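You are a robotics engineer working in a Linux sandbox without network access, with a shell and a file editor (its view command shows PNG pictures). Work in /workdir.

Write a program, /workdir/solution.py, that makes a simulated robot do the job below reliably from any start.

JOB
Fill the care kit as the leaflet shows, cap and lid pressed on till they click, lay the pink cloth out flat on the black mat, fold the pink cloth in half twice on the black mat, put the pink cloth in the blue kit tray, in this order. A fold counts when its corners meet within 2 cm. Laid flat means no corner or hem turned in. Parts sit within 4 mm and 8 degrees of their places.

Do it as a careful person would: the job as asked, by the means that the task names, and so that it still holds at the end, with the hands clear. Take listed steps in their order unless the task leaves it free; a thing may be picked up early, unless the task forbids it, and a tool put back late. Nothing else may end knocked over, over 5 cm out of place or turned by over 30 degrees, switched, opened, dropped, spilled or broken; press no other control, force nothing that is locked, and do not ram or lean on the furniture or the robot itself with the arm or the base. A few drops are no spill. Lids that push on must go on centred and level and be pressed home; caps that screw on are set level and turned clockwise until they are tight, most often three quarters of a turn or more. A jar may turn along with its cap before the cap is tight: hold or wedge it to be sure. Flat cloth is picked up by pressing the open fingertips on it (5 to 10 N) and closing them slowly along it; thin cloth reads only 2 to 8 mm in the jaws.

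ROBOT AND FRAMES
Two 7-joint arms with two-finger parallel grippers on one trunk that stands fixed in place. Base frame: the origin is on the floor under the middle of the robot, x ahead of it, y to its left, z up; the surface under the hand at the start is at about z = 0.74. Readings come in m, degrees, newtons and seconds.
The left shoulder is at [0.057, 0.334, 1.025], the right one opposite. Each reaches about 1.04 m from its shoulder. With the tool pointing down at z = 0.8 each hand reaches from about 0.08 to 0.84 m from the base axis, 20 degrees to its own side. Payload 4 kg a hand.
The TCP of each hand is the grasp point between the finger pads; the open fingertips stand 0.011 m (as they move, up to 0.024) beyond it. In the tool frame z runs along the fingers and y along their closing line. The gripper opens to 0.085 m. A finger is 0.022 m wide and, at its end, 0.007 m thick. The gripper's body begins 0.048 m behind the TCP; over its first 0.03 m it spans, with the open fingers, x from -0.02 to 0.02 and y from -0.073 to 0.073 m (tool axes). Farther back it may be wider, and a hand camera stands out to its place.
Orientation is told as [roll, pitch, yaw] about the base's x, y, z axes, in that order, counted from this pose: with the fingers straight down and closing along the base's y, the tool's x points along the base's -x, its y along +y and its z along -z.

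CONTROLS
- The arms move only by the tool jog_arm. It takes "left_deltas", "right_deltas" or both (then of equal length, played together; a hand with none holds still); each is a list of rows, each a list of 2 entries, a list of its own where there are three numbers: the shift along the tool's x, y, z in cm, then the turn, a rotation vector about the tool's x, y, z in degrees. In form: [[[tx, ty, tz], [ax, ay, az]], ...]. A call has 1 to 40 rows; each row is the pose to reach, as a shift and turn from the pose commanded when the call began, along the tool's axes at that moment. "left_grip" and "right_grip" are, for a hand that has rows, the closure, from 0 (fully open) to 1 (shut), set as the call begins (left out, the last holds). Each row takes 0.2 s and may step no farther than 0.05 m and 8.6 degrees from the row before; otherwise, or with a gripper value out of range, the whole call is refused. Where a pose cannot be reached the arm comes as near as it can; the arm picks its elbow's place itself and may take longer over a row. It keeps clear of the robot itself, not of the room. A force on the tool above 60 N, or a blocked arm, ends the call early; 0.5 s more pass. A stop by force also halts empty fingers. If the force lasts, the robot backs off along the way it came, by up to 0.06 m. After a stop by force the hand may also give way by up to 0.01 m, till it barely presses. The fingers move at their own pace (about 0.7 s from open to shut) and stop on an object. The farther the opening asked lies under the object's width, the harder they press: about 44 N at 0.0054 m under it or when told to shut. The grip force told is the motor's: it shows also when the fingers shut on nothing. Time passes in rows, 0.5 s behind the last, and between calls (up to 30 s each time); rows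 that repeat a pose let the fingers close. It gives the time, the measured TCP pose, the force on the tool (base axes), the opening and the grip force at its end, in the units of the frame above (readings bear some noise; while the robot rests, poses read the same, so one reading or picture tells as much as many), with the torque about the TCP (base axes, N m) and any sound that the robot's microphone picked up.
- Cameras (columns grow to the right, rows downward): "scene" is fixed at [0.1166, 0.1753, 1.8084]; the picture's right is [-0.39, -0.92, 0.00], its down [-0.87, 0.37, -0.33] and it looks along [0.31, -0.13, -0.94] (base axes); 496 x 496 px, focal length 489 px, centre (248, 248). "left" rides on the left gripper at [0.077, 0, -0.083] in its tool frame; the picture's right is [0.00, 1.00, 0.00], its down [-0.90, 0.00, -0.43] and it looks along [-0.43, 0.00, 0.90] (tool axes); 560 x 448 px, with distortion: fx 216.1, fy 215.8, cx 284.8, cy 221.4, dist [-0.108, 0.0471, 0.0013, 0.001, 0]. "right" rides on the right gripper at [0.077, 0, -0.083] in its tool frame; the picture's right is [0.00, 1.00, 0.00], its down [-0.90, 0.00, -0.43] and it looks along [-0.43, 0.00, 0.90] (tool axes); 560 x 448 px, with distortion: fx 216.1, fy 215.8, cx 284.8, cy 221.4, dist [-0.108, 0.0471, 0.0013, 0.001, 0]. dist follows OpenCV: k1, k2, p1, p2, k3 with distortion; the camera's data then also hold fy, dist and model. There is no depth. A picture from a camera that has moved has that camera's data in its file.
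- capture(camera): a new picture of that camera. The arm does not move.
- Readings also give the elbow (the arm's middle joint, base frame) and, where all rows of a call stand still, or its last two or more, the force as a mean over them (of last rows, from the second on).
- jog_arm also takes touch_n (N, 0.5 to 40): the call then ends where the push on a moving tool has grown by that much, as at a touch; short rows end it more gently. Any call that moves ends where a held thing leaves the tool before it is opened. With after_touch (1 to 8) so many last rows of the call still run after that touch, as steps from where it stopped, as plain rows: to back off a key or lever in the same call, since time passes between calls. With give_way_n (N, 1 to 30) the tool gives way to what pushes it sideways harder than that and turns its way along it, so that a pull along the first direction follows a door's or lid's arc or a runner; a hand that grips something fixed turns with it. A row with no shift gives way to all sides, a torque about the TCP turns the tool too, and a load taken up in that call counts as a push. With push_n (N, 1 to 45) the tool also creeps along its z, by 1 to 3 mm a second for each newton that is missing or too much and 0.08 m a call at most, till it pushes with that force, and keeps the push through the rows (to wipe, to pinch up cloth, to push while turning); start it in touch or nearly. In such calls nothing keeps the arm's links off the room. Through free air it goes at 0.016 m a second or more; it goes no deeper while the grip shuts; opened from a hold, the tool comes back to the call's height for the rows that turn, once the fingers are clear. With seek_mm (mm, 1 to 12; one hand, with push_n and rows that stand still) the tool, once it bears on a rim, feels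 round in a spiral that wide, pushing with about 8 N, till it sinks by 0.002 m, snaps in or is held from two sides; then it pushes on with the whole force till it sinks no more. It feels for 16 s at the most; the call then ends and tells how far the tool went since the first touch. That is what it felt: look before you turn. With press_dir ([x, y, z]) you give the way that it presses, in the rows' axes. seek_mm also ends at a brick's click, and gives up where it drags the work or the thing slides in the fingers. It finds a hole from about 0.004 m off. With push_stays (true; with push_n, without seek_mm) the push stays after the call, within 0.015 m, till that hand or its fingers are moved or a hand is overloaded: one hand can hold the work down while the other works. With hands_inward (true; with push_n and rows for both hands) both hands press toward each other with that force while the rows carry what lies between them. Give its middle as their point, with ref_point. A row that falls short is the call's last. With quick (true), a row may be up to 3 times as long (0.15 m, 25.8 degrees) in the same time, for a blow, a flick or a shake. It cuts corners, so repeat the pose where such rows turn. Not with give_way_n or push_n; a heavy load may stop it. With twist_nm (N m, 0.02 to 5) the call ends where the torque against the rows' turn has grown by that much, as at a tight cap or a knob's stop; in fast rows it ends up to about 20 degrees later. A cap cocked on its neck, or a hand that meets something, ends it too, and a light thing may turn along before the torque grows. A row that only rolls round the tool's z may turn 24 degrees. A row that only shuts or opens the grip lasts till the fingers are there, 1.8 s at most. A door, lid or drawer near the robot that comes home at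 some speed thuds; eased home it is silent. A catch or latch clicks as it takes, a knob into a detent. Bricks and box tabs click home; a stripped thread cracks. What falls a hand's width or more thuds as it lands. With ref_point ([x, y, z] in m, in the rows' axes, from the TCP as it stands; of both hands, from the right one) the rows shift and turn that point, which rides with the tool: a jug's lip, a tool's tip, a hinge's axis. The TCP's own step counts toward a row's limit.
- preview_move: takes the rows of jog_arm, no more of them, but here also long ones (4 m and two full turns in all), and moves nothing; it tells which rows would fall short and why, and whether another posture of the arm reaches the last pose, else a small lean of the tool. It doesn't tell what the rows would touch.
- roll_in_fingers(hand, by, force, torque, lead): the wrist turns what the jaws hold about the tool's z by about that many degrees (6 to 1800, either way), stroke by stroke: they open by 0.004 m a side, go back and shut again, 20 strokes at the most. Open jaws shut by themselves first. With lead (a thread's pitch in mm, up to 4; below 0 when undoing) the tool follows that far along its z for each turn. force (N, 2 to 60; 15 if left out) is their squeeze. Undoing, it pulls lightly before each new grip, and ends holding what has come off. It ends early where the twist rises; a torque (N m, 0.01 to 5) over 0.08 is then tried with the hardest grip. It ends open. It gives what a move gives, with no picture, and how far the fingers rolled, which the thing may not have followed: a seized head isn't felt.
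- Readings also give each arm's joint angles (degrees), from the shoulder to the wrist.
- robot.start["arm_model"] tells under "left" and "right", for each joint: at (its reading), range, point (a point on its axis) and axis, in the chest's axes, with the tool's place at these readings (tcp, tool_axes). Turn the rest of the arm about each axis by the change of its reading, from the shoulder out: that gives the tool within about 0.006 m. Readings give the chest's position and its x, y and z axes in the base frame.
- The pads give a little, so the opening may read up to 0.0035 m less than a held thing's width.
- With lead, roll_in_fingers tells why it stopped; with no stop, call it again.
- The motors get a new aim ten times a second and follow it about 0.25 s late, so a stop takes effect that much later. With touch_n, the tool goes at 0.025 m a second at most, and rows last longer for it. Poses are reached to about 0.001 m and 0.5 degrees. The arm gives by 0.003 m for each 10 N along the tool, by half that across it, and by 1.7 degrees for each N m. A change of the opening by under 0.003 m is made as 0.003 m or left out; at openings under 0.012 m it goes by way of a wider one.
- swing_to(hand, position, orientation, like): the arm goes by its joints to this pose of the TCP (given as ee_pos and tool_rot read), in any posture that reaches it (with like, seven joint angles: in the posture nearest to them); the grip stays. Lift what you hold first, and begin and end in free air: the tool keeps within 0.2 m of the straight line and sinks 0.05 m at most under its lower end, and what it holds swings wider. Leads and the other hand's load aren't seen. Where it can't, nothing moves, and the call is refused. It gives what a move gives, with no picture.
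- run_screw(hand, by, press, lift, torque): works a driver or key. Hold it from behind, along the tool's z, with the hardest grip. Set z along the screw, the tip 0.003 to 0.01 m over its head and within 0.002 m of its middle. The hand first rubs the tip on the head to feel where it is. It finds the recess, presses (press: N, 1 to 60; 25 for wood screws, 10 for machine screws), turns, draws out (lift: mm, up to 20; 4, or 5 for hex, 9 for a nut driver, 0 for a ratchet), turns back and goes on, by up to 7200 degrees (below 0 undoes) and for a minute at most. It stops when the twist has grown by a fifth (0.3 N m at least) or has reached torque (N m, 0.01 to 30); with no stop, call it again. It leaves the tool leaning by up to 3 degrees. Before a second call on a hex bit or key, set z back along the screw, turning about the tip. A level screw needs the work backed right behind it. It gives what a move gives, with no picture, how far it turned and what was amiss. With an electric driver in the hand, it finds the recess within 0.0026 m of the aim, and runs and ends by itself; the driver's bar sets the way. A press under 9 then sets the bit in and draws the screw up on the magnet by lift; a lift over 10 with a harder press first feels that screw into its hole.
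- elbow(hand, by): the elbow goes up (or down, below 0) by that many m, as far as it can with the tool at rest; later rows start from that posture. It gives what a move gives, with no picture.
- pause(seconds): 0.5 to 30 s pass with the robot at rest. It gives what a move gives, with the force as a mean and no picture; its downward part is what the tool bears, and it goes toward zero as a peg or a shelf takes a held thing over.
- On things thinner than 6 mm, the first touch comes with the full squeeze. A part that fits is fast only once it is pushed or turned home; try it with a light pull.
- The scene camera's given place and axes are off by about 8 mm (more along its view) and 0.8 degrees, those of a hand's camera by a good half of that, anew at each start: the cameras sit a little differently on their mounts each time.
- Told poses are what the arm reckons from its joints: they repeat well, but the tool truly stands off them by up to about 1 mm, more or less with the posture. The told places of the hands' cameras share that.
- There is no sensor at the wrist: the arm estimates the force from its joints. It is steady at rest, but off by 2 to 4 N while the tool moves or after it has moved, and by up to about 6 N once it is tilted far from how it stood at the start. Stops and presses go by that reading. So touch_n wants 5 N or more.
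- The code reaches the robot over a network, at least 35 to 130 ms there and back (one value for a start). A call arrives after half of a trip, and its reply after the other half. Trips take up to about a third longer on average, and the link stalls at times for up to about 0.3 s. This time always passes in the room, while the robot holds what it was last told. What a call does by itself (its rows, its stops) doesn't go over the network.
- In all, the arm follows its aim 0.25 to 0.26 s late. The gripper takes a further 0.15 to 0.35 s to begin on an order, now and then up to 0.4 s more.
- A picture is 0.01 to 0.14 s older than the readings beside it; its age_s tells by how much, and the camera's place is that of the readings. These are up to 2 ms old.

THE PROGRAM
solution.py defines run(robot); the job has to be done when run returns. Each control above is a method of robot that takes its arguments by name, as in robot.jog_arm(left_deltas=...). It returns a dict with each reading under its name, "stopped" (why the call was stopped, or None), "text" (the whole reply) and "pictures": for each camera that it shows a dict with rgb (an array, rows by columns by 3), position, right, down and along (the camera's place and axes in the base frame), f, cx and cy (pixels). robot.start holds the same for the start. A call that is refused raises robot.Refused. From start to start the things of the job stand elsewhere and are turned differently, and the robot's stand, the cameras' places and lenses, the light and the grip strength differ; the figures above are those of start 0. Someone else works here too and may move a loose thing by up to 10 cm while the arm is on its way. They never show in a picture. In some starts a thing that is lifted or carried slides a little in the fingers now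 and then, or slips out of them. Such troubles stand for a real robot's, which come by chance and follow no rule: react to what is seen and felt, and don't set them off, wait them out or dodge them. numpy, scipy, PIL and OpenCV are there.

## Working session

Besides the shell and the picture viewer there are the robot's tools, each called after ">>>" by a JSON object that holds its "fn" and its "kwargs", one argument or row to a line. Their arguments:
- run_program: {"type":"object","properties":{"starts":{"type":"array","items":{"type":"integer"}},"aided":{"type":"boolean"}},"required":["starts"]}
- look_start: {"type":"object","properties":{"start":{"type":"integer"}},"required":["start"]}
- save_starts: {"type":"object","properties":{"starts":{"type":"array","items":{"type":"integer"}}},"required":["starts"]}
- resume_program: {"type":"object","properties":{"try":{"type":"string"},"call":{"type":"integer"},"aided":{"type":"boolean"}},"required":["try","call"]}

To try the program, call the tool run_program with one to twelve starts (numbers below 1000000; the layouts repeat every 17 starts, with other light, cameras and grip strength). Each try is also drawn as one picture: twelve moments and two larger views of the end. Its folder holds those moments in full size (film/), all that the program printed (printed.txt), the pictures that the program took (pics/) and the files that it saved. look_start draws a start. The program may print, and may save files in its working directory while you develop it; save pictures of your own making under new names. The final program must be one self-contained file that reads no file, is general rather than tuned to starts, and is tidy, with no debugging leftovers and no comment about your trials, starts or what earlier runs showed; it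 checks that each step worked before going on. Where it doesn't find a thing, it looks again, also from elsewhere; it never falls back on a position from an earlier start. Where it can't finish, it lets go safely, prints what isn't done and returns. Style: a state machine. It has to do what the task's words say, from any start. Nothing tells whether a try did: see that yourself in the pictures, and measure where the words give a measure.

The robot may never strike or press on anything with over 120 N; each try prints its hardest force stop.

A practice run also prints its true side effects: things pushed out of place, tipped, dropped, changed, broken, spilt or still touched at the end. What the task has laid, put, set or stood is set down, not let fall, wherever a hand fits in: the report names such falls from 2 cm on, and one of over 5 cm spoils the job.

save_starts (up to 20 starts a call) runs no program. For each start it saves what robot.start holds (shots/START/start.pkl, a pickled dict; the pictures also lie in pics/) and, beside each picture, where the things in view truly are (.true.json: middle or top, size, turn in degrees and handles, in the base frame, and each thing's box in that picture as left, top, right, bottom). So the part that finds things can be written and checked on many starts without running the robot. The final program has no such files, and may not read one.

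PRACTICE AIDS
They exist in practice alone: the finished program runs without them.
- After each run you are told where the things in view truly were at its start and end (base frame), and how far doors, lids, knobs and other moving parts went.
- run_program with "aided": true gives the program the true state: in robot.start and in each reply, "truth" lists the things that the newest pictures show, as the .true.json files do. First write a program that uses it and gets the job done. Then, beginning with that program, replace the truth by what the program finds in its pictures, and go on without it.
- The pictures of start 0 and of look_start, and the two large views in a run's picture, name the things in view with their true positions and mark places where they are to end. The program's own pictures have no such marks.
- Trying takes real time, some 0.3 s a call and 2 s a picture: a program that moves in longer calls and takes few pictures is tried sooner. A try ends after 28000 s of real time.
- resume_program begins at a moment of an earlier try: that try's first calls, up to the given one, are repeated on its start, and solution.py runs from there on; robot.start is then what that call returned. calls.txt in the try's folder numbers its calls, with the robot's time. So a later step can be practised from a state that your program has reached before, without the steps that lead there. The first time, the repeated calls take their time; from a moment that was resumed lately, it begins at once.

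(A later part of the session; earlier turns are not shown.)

```bash
cd /workdir && python3 - <<'E'
import glob,re,cv2,numpy as np
L=[]
for s in (2,12,1,11):
    d=f'/workdir/runs/074_start{s}'
    h=sorted(glob.glob(d+'/hem_*.png'))[0]; n=int(re.findall(r'\d+',h)[-1])
    sh=[f for f in sorted(glob.glob(d+'/shot_*.png')) if int(re.findall(r'\d+',f)[-1])<n][-1]
    a=cv2.imread(h); b=cv2.imread(sh)[110:334,140:420]; b=cv2.resize(b,None,fx=2,fy=2,interpolation=cv2.INTER_CUBIC)
    L.append(np.vstack([b,a]))
cv2.imwrite('/workdir/v/m.png',cv2.resize(np.hstack(L),None,fx=.88,fy=.88,interpolation=cv2.INTER_AREA))
E
for s in 6 8; do echo == $s; awk '/STATE stow/{f=1} f' runs/074_start$s/log.txt | cut -c1-200 | sed 's/stopped.*//' | grep -v '^  #.*right_grip.: 0\.[5-8]' | uniq | tail -22; done
```

```text
== 6
      cloth [[-96, 22, 1], [-90, 25, 1], [-101, 3, 2], [-100, 5, 1]] 0.24
  #112 t=235.6 {'right_grip': 1.0} r [550.2, 121.3, 766.3] [-4.6, 0.2, -177.6] F=[-0.5, -0.5, 0.2] w=1.9/4.0 
      cloth [[-94, 30, 1], [-89, 32, 1], [-100, 7, 3], [-99, 13, 1]] 0.25
    pinch [('right', [2.0, 0.0, 0.0], 0, 0.0019)]
  #113 t=240.9 {} r [622.2, -155.1, 782.3] [0.0, -0.1, -177.6] F=[-1.3, 1.0, 0.3] w=1.9/4.0 
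      cloth [[-15, -240, 29], [-4, -238, 31], [-25, -270, 9], [-19, -242, 19]] 0.27
      cloth [[-15, -240, 29], [-4, -238, 31], [-25, -269, 9], [-19, -242, 19]] 0.28
  #115 t=243.4 {} r [622.2, -155.0, 782.4] [0.0, -0.1, -177.6] F=[-1.3, 0.9, 0.3] w=30.0/0.0 
      cloth [[-15, -240, 29], [-4, -238, 31], [-25, -269, 9], [-19, -242, 19]] 0.28
  #116 t=245.0 {} r [622.7, -155.4, 837.3] [0.0, -0.1, -177.6] F=[-0.4, -0.3, -0.8] w=30.0/0.2 
      cloth [[-15, -240, 29], [-4, -238, 31], [-25, -269, 9], [-19, -242, 19]] 0.28
  #117 t=247.9 {} r [399.5, -400.1, 1049.6] [0.1, 20.1, -159.9] F=[-0.3, 1.0, 0.6] w=30.0/0.1 
      cloth [[-15, -240, 29], [-4, -238, 31], [-25, -269, 9], [-19, -242, 19]] 0.28
STATE check_stowed t=247.9 wall=852
  #118 t=251.2 {'left_grip': 0.0} l [557.3, -60.5, 1006.8] [-0.2, 8.1, 179.9] F=[0.9, 1.1, -0.2] w=85.1/0.2 
      cloth [[-15, -240, 29], [-4, -238, 31], [-25, -269, 9], [-19, -242, 19]] 0.28
  #119 capture left
  NOTE 26
    open 0.28
  NOTE all43
    cloth_shape (0.0229, [([-32, -400], 96, 1.7), ([127, -249], 93, 0.3), ([-20, -237], 88, 3.2)])
STORY 32 S 80 S 96 S 96 S 97 S 97 P2.3/1.9 J2.3/1.9 49 T-B[-2,-1][-1,-7] P1.9/4.2 J1.9/3.0 25 all22 P1.9 26 all43
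== 8
      cloth [[-90, 5, 2], [-95, 8, 3], [-108, 0, 3], [-91, 6, 1]] 0.24
  #110 t=232.0 {'right_grip': 1.0} r [547.6, -31.1, 765.4] [-4.5, -0.2, 179.1] F=[1.5, -1.9, -0.2] w=6.8/21.1 
      cloth [[-90, 6, 2], [-95, 9, 3], [-108, 1, 2], [-91, 6, 1]] 0.24
    pinch [('right', [-1.0, 0.0, 0.0], 0, 0.0068)]
  #111 t=237.4 {} r [621.8, -304.6, 781.5] [-0.3, -0.1, 179.0] F=[0.8, 0.1, 0.4] w=6.8/20.9 
      cloth [[-23, -260, 6], [-28, -264, 6], [-48, -289, 5], [-25, -260, 5]] 0.24
      cloth [[-23, -260, 6], [-28, -264, 6], [-48, -288, 5], [-25, -260, 5]] 0.27
  #113 t=239.8 {} r [621.9, -304.6, 781.6] [-0.3, -0.1, 179.0] F=[0.8, 0.1, 0.5] w=29.6/0.1 
      cloth [[-23, -260, 6], [-28, -264, 6], [-48, -288, 5], [-25, -260, 5]] 0.27
  #114 t=241.3 {} r [623.1, -304.9, 837.9] [0.1, 0.1, 179.0] F=[-1.1, -2.2, -0.5] w=29.6/0.1 
      cloth [[-23, -260, 6], [-28, -264, 6], [-48, -288, 5], [-25, -260, 5]] 0.27
  #115 t=243.9 {} r [399.7, -399.5, 1049.6] [-0.1, 20.1, -160.0] F=[0.8, -0.6, -0.7] w=29.6/0.2 
      cloth [[-23, -260, 6], [-28, -264, 6], [-48, -288, 5], [-25, -260, 5]] 0.27
STATE check_stowed t=243.9 wall=892
  #116 t=247.9 {'left_grip': 0.0} l [572.6, -222.9, 998.5] [8.9, 16.9, -179.9] F=[1.9, 1.3, 0.9] w=85.2/0.1 
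      cloth [[-23, -260, 6], [-28, -264, 6], [-48, -288, 5], [-25, -260, 5]] 0.27
  #117 capture left
  NOTE 25
    open 0.27
  NOTE all38
    cloth_shape (0.0225, [([-29, -410], 94, 1.1), ([118, -410], 86, 0.7), ([120, -273], 117, 5.4), ([-24, -260], 99, 6.4), ([-47, -291], 107, 7.8)])
STORY 26 S 71 S 92 S 96 S 96 S 96 P2.4/2.0 J2.4/2.0 48 T-B[-1,-7][-1,-4] P8.4/2.8 J8.8/2.8 26 all19 P6.8 25 all38
```

View /workdir/v/m.png

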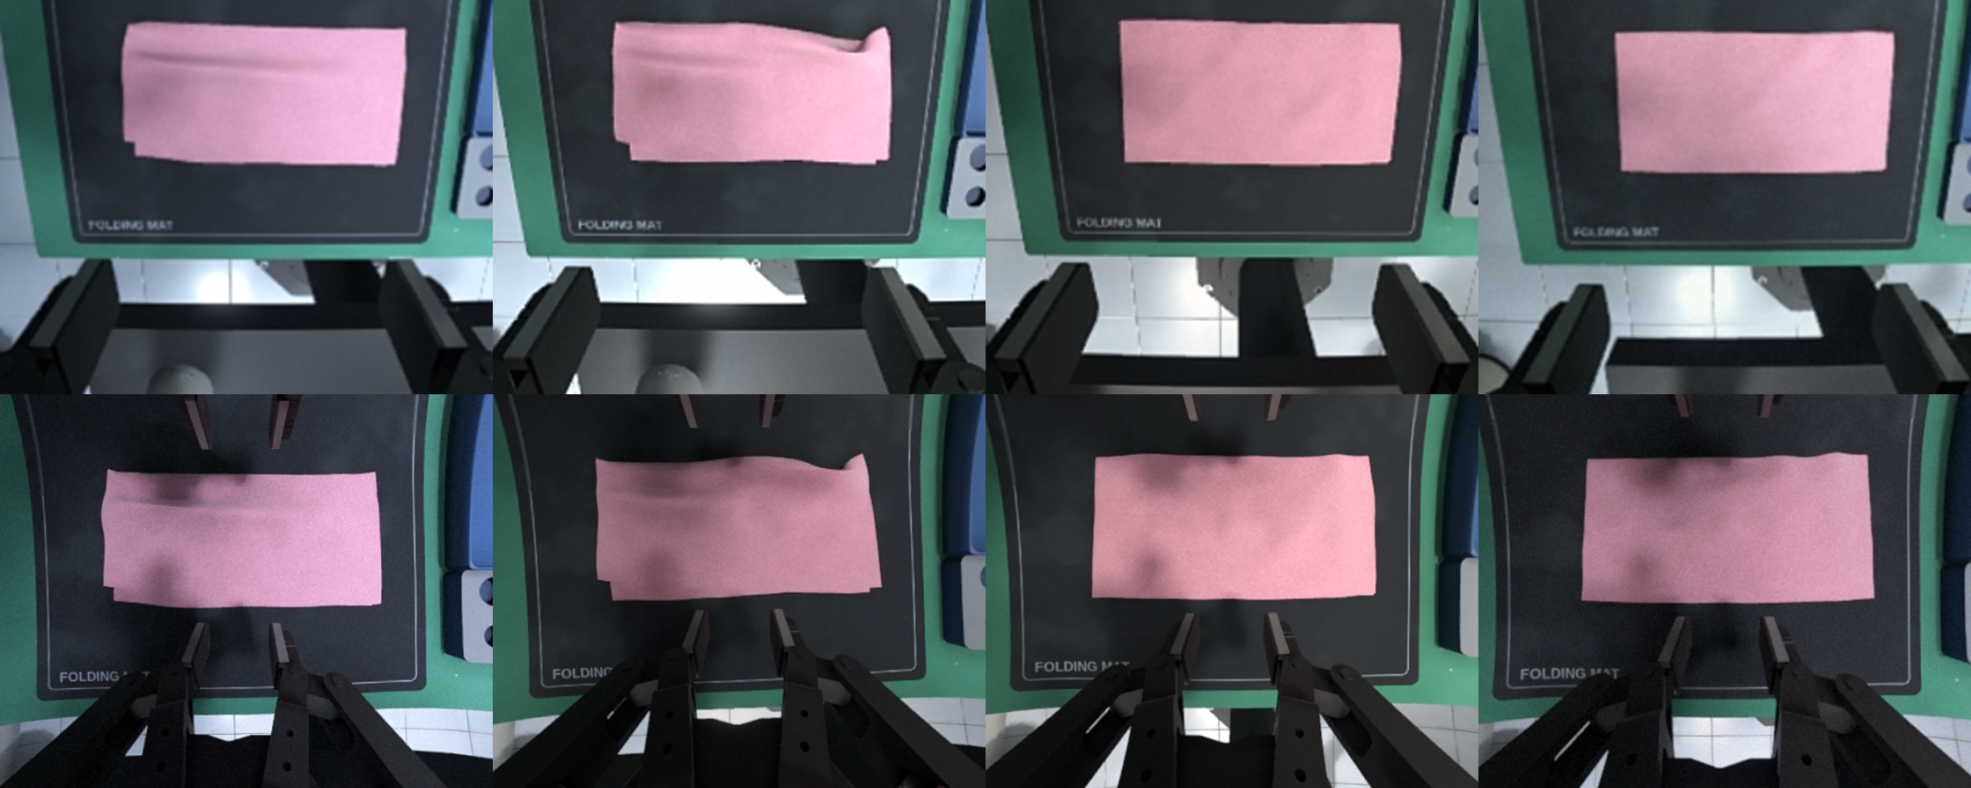

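```bash
cd /workdir && for s in 1 2 5 6 8 11 12; do echo == $s $(grep -h -E 'hem_shift|is_rectangle' runs/074_start$s/log.txt | head -2); awk '/STATE fold_twice/{f=1} /STATE inspect/{f=0} f' runs/074_start$s/log.txt | grep -E '^  #' | sed -n '6p;12p' | sed 's/.* r \[/r [/' | cut -c1-100; done; grep -n -E 'Interrupted' -B3 runs/074_start3/log.txt | cut -c1-330 | head -24; cat dev/p5.py | head -70
```

```text
== 1 is_rectangle (True, [151, 299], 0.98) hem_shift -0.9
r [488.4, 59.9, 766.6] [0.7, 25.3, 179.6] F=[0.7, -3.3, 11.0] w=36.3/2.5 
r [487.7, 61.6, 769.7] [-0.1, 25.1, 179.3] F=[0.3, 1.2, 0.4] w=2.1/40.9 
== 2 is_rectangle (True, [149, 309], 0.99) hem_shift 6.5
r [385.0, 218.2, 766.0] [-0.1, 25.2, 178.8] F=[-2.3, 0.7, 5.3] w=36.4/0.6 
r [384.3, 217.5, 769.2] [0.2, 24.8, 178.9] F=[-1.0, 0.8, 0.0] w=0.0/20.2 
== 5 is_rectangle (True, [149, 304], 0.97) hem_shift -2.4
r [495.8, 154.2, 765.7] [-0.5, 25.3, -178.6] F=[-0.4, 1.8, 5.1] w=33.3/0.9 
r [494.9, 150.7, 768.0] [0.0, 25.1, -178.5] F=[1.4, -0.2, -0.2] w=1.9/30.7 
== 6 is_rectangle (True, [151, 300], 0.98) hem_shift 1.9
r [489.0, 209.4, 766.5] [0.0, 25.4, 179.7] F=[-1.5, -0.7, 6.4] w=32.7/1.9 
r [487.3, 209.3, 769.5] [-0.2, 24.9, 179.4] F=[0.8, 0.0, -0.3] w=4.2/10.2 
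== 8 is_rectangle (True, [148, 305], 0.96) hem_shift -3.0
r [493.4, 55.8, 764.9] [0.3, 25.3, 178.6] F=[-0.8, -0.7, 8.6] w=34.8/2.1 
r [492.4, 56.6, 768.0] [0.2, 25.3, 178.8] F=[0.0, 0.7, -1.2] w=2.8/7.7 
== 11 is_rectangle (True, [151, 299], 0.98) hem_shift 2.0
r [437.4, 260.6, 766.1] [0.1, 25.2, 179.5] F=[-1.4, -3.1, 5.8] w=35.1/1.3 
r [436.3, 261.0, 769.8] [-0.1, 25.3, 179.5] F=[-0.5, 0.0, 0.6] w=2.3/6.1 
== 12 is_rectangle (True, [148, 309], 0.95) hem_shift -4.6
r [397.4, 215.5, 766.5] [0.2, 24.9, 178.2] F=[-0.7, -1.6, 8.3] w=32.3/1.9 
r [395.4, 215.5, 769.7] [0.1, 24.9, 178.3] F=[2.6, 0.5, 0.2] w=0.0/33.3 
481-      cloth [[183, -54, 1], [159, 234, 4], [-136, 223, 1], [-85, -50, 24]] 0.98
482-  #186 t=363.7 {'left_grip': 1.0} l [684.0, 251.2, 928.5] [-0.8, 8.7, 139.4] F=[-0.2, -0.8, -1.5] w=0.0/29.3 left hand out of reach, approached as far as the arm can: row 1 (row 1: joint 7 at its end (1 is at the shoulder); short by 0.03 m and 4.0 degrees)
483-      cloth [[183, -54, 1], [159, 234, 4], [-136, 223, 1], [-85, -50, 24]] 0.98
484:Interrupted: the hand fell short
--
504-      cloth [[183, -54, 1], [159, 234, 4], [-136, 223, 1], [-85, -50, 24]] 0.98
505-  #194 t=375.5 {'left_grip': 1.0} l [615.2, 378.4, 983.9] [-1.5, -0.9, 145.8] F=[2.1, 0.8, -0.5] w=0.0/32.7 left hand out of reach, approached as far as the arm can: row 1 (row 1: joint 6, 7 at its end (1 is at the shoulder); short by 0.036 m and 7.0 degrees)
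506-      cloth [[183, -54, 1], [159, 234, 4], [-136, 223, 1], [-85, -50, 24]] 0.98
507:Interrupted: the hand fell short
--
548-      cloth [[202, -45, 1], [217, 248, 4], [-79, 267, 1], [-70, -11, 24]] 1.0
549-  #209 t=402.1 {'left_grip': 1.0} l [680.0, 257.4, 939.3] [-0.7, 8.9, 139.9] F=[-0.1, -0.9, 0.2] w=0.0/32.4 left hand out of reach, approached as far as the arm can: row 1 (row 1: joint 7 at its end (1 is at the shoulder); short by 0.028 m and 5.0 degrees)
550-      cloth [[202, -45, 1], [217, 248, 4], [-79, 267, 1], [-70, -11, 24]] 1.0
551:Interrupted: the hand fell short
--
611-      cloth [[224, -53, 1], [223, 238, 4], [-74, 246, 1], [-46, -26, 24]] 0.97
612-  #231 t=440.1 {'left_grip': 1.0} l [631.1, 376.6, 987.4] [-3.9, 0.3, 146.8] F=[-1.6, 0.0, 0.9] w=0.0/33.0 left hand out of reach, approached as far as the arm can: row 1 (row 1: joint 6, 7 at its end (1 is at the shoulder); short by 0.034 m and 7.0 degrees)
613-      cloth [[224, -53, 1], [223, 238, 4], [-74, 246, 1], [-46, -26, 24]] 0.97
614:Interrupted: the hand fell short
--
674-      cloth [[234, -45, 1], [210, 247, 4], [-81, 236, 1], [-40, -32, 24]] 0.97
675-  #253 t=477.5 {'left_grip': 1.0} l [630.6, 375.9, 989.2] [-3.9, -0.8, 147.2] F=[0.3, 1.6, -0.8] w=0.0/29.0 left hand out of reach, approached as far as the arm can: row 1 (row 1: joint 6, 7 at its end (1 is at the shoulder); short by 0.034 m and 7.0 degrees)
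676-      cloth [[234, -45, 1], [210, 247, 4], [-81, 236, 1], [-40, -32, 24]] 0.97
677:Interrupted: the hand fell short
T0 = np.array([0, 0, tip_length(0)])
def nudge(job, p, by, hand='left'):
    H = job.hands; q = lambda p, z: tipat(hand, p, z, 0)
    job.come_down(hand, q(p, .003), 0.0)
    H.bear_down({hand: [q(p, .005), q(p, .001), q(p, -.001), q(p, -.001)]})
    H.bear_down(H.paths({hand: [q(p + by, -.001), q(p + by, -.001), q(p + by, .008)]}, .004)); H.move(**{hand: q(p + by, .04)})
def hold_at(spot, heading, pitch, grip=MIDDLE): return Hold(fingertips_on(at(spot, TABLE), heading, pitch, 0, grip.opening), towards(heading + 90), grip)
def trail2(job, onward, end, wipe=0.025, drag=0.035, top=0.165, low=0.006, film=True, turn=0.0, slack=0.0):
    H = job.hands; poses = dict(H.pose); mid = at(np.mean([q.tip for q in poses.values()], 0), TABLE)
    def st(p, z, t=turn): return {h: replace(q, heading=q.heading + t).holding(T0, at(p + spin(t) @ (q.tip - mid) * (1 - slack), TABLE + z)) for h, q in poses.items()}
    job.carry([st(mid, .04, 0)], .012); say(job, f'lifted jaws {[H.opening(h) for h in poses]} F {H.reading["left_force"]}'); film and shot(job, 'lift', 'right')
    begin = end - onward * (0.133 + drag)
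    job.carry([st(mid, top, 0), st(begin - onward * .02, top)], .02); say(job, 'hanging'); film and shot(job, 'hang', 'right')
    job.carry([st(begin, .128), st(begin + onward * .07, .07), st(end - onward * .025, .02), st(end, low)], .015); say(job, 'down'); film and shot(job, 'down', 'right')
    H.play({h: [H.pose[h]] * 2 for h in poses}, RELEASE)
    job.carry([st(end + onward * wipe, low)], .008); job.carry([st(end + onward * wipe, .06)], .015)
    now = H.pose['right']; H.move(right=[now.shifted([-.03, -.08, .08]), REST['right']])
def fold2b(job, geo, band=.003, pitch=25, far_pitch=0, inside=.014, grip=MIDDLE, **kw):
    H = job.hands; nr, fr, fl, nl, along, far = geo; hd = bearing(far)
    edge = job.shape.hem(-far, (nr + nl) / 2); spine = job.shape.hem(far, (fr + fl) / 2)
    holds = {'left': hold_at(spine - far * inside, hd, far_pitch, grip), 'right': hold_at(edge + far * (band + .011 * math.cos(math.radians(pitch))), hd, pitch, grip)}
    print('SAY edge', _i(edge - job.mat.origin), 'spine', _i(spine - job.mat.origin))
    job.pinch(holds); say(job, f'pinched {[H.opening(h) for h in holds]}'); close_up(job, 'shut', 'right'); close_up(job, 'shutl', 'left')
    trail2(job, -along, at((edge + spine) / 2, TABLE) - along * .075, **kw); result(job)
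```

```bash
cd /workdir && python3 - <<'E'
import glob,re,cv2,numpy as np
fs=sorted(glob.glob(f'/workdir/runs/074_start3/dbg_*.png'),key=lambda f:int(re.findall(r'\d+',f)[-1]))[:40]
ims=[cv2.resize(cv2.imread(f),(245,245),interpolation=cv2.INTER_AREA) for f in fs]
cv2.imwrite('/workdir/v/m.png',np.vstack([np.hstack(ims[k:k+8]) for k in range(0,40,8)]))
E
```

```text
(no output)
```

View /workdir/v/m.png

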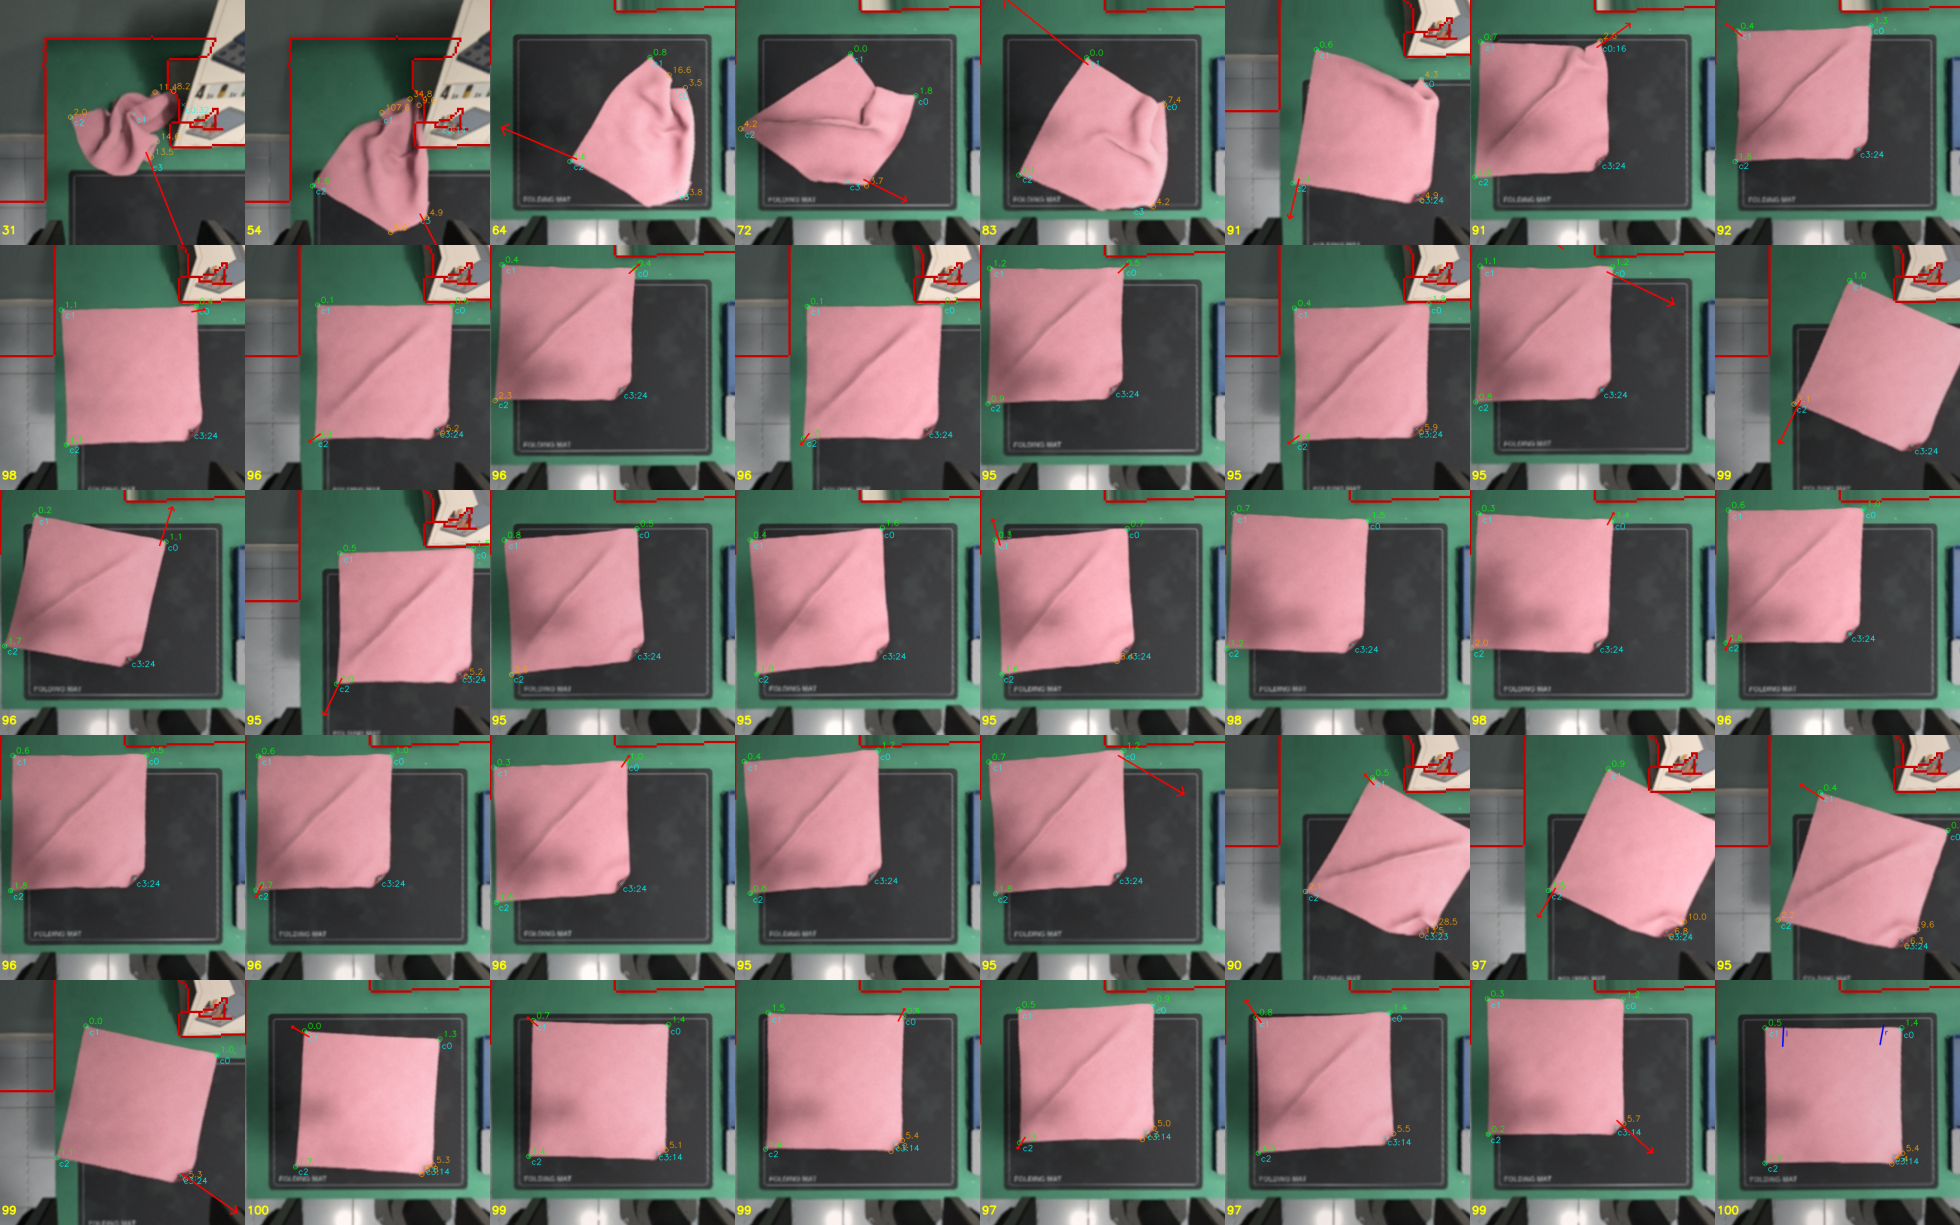

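```bash
cd /workdir
grep -l -E 'def stow|def put_in|COMPARTMENT' dev/*.py dev/src_ctx7/* | head -20; grep -h -A16 'def stow' dev/src_ctx7/*.py | head -30; grep -l 'STATE stow' runs/*/log.txt | head -20
```

```text
dev/e12.py
dev/f2.py
dev/old_built.py
dev/src_ctx7/30_kitsee.py
dev/src_ctx7/61_clothjob.py
    def stow(self):
        """Draws the folded cloth by its last fold over the tray's rim, so that its layers never hang free."""
        near_right, far_right, *_ = self.shape.corners()
        inward = np.cross(UP, unit(far_right - near_right))
        end = self.tray.world(COMPARTMENT + [0, -0.045, 0])
        hand = 'left' if end[1] + near_right[1] > 0 else 'right'
        if hand == 'right':
            self.hands.move(left=REST['left'])
        hold = self.best_hold(hand, self.shape.hem(-inward, (near_right + far_right) / 2), inward, FOUR_LAYERS)
        self.pinch({hand: hold})
        start = self.hands.pose[hand].tip
        way = [at(start - inward * 0.02, TABLE + 0.025), end + [0, 0.19, 0.045], end + [0, 0.03, 0.045], end + UP * 0.018]
        self.carry([{hand: reaching(hand, [0, 0, tip_length(0)], point, hold.pose.heading)} for point in way], 0.015)
        self.let_go(hand)
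        return self.check_stowed

    def check_stowed(self):
runs/042_start16/log.txt
runs/051_start1/log.txt
runs/051_start10/log.txt
runs/051_start11/log.txt
runs/051_start7/log.txt
runs/074_start1/log.txt
runs/074_start11/log.txt
runs/074_start12/log.txt
runs/074_start2/log.txt
runs/074_start5/log.txt
runs/074_start6/log.txt
runs/074_start8/log.txt
```

```bash
cd /workdir && grep -h -E '^FOUR_LAYERS' dev/src_ctx7/*.py; for d in runs/042_start16 runs/051_start1 runs/051_start10 runs/051_start11 runs/051_start7; do echo == $d; awk '/STATE stow/{f=1} f' $d/log.txt | grep -E 'cloth \[|pinch' | uniq | sed -n '1p;/pinch/{x;p;x;p};h;$p' | cut -c1-120; done; echo; for s in 6 8; do awk '/STATE fold_twice/{f=1} f' runs/074_start$s/log.txt | grep -E 'cloth \[|pinch|STATE' | uniq | tail -32 | cut -c1-110 | head -28; done
```

```text
FOUR_LAYERS = Grip(0.048, 0.005, 4.5)
== runs/042_start16
      cloth [[99, 105, 1], [132, -3, 1], [95, 144, 7], [77, 144, 6]] 0.33
      cloth [[98, 106, 2], [130, 17, 1], [95, 144, 7], [77, 144, 6]] 0.31
    pinch ('right', True, [-21.0, 0.0, 0.0], 0, 0.0063)
      cloth [[102, -296, 6], [108, -371, 5], [114, -261, 24], [96, -259, 29]] 0.3
== runs/051_start1
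      cloth [[133, 144, 14], [158, 144, 1], [160, 138, 1], [142, 131, 1]] 0.28
      cloth [[149, 127, 7], [173, 139, 1], [164, 138, 1], [142, 136, 1]] 0.23
    pinch [('right', [-4.0, 9.0, 0.0], 0, 0.0027)]
      cloth [[112, -308, 11], [134, -289, 5], [125, -288, 5], [102, -283, 6]] 0.28
== runs/051_start10
      cloth [[103, 165, 3], [127, 123, 11], [120, 130, 3], [117, -41, 1]] 0.31
      cloth [[103, 165, 4], [127, 123, 10], [120, 131, 3], [116, -30, 11]] 0.27
    pinch [('right', [-24.0, 0.0, 0.0], 0, 0.002)]
      cloth [[108, -225, 28], [121, -264, 13], [118, -259, 7], [84, -414, 5]] 0.29
== runs/051_start11
      cloth [[84, 157, 12], [81, 142, 3], [122, 142, 3], [122, 153, 17]] 0.23
      cloth [[78, 176, 2], [75, 162, 3], [118, 162, 1], [115, 163, 3]] 0.21
    pinch [('left', [-1.0, 0.0, 0.0], 0, 0.0125)]
      cloth [[58, -253, 8], [57, -259, 7], [100, -259, 6], [102, -272, 5]] 0.24
== runs/051_start7
      cloth [[84, 126, 34], [126, 147, 3], [144, 140, 10], [139, 157, 7]] 0.25
      cloth [[96, 139, 26], [125, 156, 1], [144, 153, 4], [137, 170, 1]] 0.22
    pinch [('left', [1.0, 0.0, 0.0], 0, 0.0025)]
      cloth [[77, -292, 14], [88, -264, 8], [107, -263, 5], [104, -258, 6]] 0.26

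      cloth [[-94, -161, 1], [-93, 131, 1], [-95, 130, 1], [-95, -168, 1]] 0.52
      cloth [[-95, -160, 1], [-95, 127, 1], [-95, 125, 2], [-97, -164, 1]] 0.5
      cloth [[-95, -159, 1], [-95, 125, 1], [-95, 124, 2], [-96, -162, 1]] 0.5
      cloth [[-94, -156, 1], [-95, 121, 1], [-94, 119, 2], [-95, -159, 1]] 0.49
      cloth [[-95, -154, 1], [-95, 119, 1], [-93, 116, 2], [-95, -156, 1]] 0.48
      cloth [[-96, -150, 1], [-95, 115, 1], [-94, 114, 2], [-97, -152, 2]] 0.45
      cloth [[-97, -147, 1], [-97, 112, 1], [-96, 110, 2], [-99, -146, 1]] 0.45
      cloth [[-97, -147, 1], [-97, 111, 1], [-96, 110, 2], [-99, -146, 1]] 0.45
    pinch [('left', [-0.0, 0.0, 0.0], 0, 0.0019), ('right', [-0.0, 25.0, 0.0], 0, 0.0042)]
      cloth [[-95, -138, 1], [-99, 100, 1], [-98, 99, 2], [-97, -137, 1]] 0.41
      cloth [[-88, 56, 32], [-90, 56, 29], [-89, 59, 33], [-90, 48, 36]] 0.1
      cloth [[-100, 4, 1], [-97, 9, 1], [-99, 8, 1], [-102, -10, 1]] 0.23
      cloth [[-100, 7, 1], [-94, 16, 1], [-96, 15, 1], [-102, -10, 1]] 0.24
      cloth [[-100, 7, 1], [-94, 10, 1], [-102, -1, 3], [-102, -10, 1]] 0.27
      cloth [[-100, 7, 1], [-94, 11, 1], [-102, 0, 2], [-102, -10, 1]] 0.27
STATE inspect t=213.5 wall=668
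      cloth [[-100, 7, 1], [-94, 11, 1], [-102, 0, 2], [-102, -10, 1]] 0.27
STATE stow t=216.1 wall=676
      cloth [[-100, 7, 1], [-94, 11, 1], [-102, 0, 2], [-102, -10, 1]] 0.27
      cloth [[-100, 7, 1], [-94, 11, 1], [-102, -1, 2], [-102, -10, 1]] 0.27
      cloth [[-100, 7, 1], [-94, 11, 1], [-102, 0, 2], [-102, -10, 1]] 0.27
      cloth [[-100, 8, 1], [-94, 11, 1], [-102, 0, 2], [-102, -9, 1]] 0.26
      cloth [[-100, 8, 1], [-94, 11, 1], [-102, 0, 2], [-102, -9, 1]] 0.25
      cloth [[-99, 9, 1], [-93, 12, 1], [-101, 1, 2], [-102, -9, 1]] 0.24
      cloth [[-98, 12, 1], [-92, 15, 1], [-99, 3, 2], [-101, -5, 1]] 0.24
      cloth [[-96, 22, 1], [-90, 25, 1], [-101, 3, 2], [-100, 5, 1]] 0.24
      cloth [[-94, 30, 1], [-89, 32, 1], [-100, 7, 3], [-99, 13, 1]] 0.25
    pinch [('right', [2.0, 0.0, 0.0], 0, 0.0019)]
      cloth [[-91, -169, 1], [-94, 128, 1], [-95, 121, 1], [-92, -173, 13]] 0.51
      cloth [[-91, -169, 1], [-94, 128, 1], [-95, 121, 1], [-91, -173, 13]] 0.52
      cloth [[-91, -168, 1], [-95, 125, 1], [-94, 117, 2], [-92, -170, 13]] 0.5
      cloth [[-90, -168, 1], [-94, 122, 1], [-94, 114, 2], [-91, -168, 13]] 0.49
      cloth [[-91, -165, 1], [-95, 119, 1], [-95, 111, 2], [-92, -164, 14]] 0.48
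      cloth [[-94, -161, 1], [-98, 116, 1], [-97, 107, 2], [-93, -160, 14]] 0.47
      cloth [[-94, -159, 1], [-100, 112, 1], [-99, 104, 2], [-93, -158, 14]] 0.46
      cloth [[-97, -153, 1], [-104, 106, 1], [-103, 101, 2], [-97, -152, 13]] 0.44
      cloth [[-98, -152, 1], [-105, 107, 1], [-103, 102, 2], [-97, -150, 13]] 0.44
    pinch [('left', [-1.0, 0.0, 0.0], 0, 0.0084), ('right', [-1.0, 25.0, 0.0], 0, 0.0028)]
      cloth [[-98, -141, 1], [-106, 97, 1], [-104, 93, 2], [-98, -139, 14]] 0.42
      cloth [[-99, 63, 33], [-102, 75, 32], [-111, 81, 38], [-105, 39, 38]] 0.09
      cloth [[-100, 11, 1], [-106, 11, 2], [-117, 3, 2], [-103, 10, 1]] 0.25
      cloth [[-87, 10, 1], [-93, 12, 2], [-107, 6, 1], [-89, 9, 1]] 0.26
      cloth [[-86, 1, 2], [-91, 3, 3], [-104, -5, 2], [-88, 2, 1]] 0.28
      cloth [[-86, 1, 2], [-91, 3, 3], [-104, -4, 2], [-88, 2, 1]] 0.27
STATE inspect t=209.2 wall=697
      cloth [[-86, 1, 2], [-91, 3, 3], [-104, -4, 2], [-88, 2, 1]] 0.27
STATE stow t=211.8 wall=705
      cloth [[-86, 1, 2], [-91, 3, 3], [-104, -4, 2], [-88, 2, 1]] 0.27
      cloth [[-86, 1, 2], [-91, 3, 3], [-104, -4, 2], [-88, 2, 1]] 0.28
      cloth [[-86, 1, 2], [-91, 3, 3], [-104, -4, 2], [-88, 2, 1]] 0.27
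      cloth [[-86, 1, 2], [-91, 3, 3], [-104, -4, 2], [-88, 2, 1]] 0.26
      cloth [[-86, 2, 2], [-91, 3, 3], [-104, -4, 2], [-88, 2, 1]] 0.26
      cloth [[-87, 2, 2], [-92, 4, 3], [-105, -3, 3], [-88, 2, 1]] 0.25
      cloth [[-90, 5, 2], [-95, 8, 3], [-108, 0, 3], [-91, 6, 1]] 0.24
      cloth [[-90, 6, 2], [-95, 9, 3], [-108, 1, 2], [-91, 6, 1]] 0.24
    pinch [('right', [-1.0, 0.0, 0.0], 0, 0.0068)]
```

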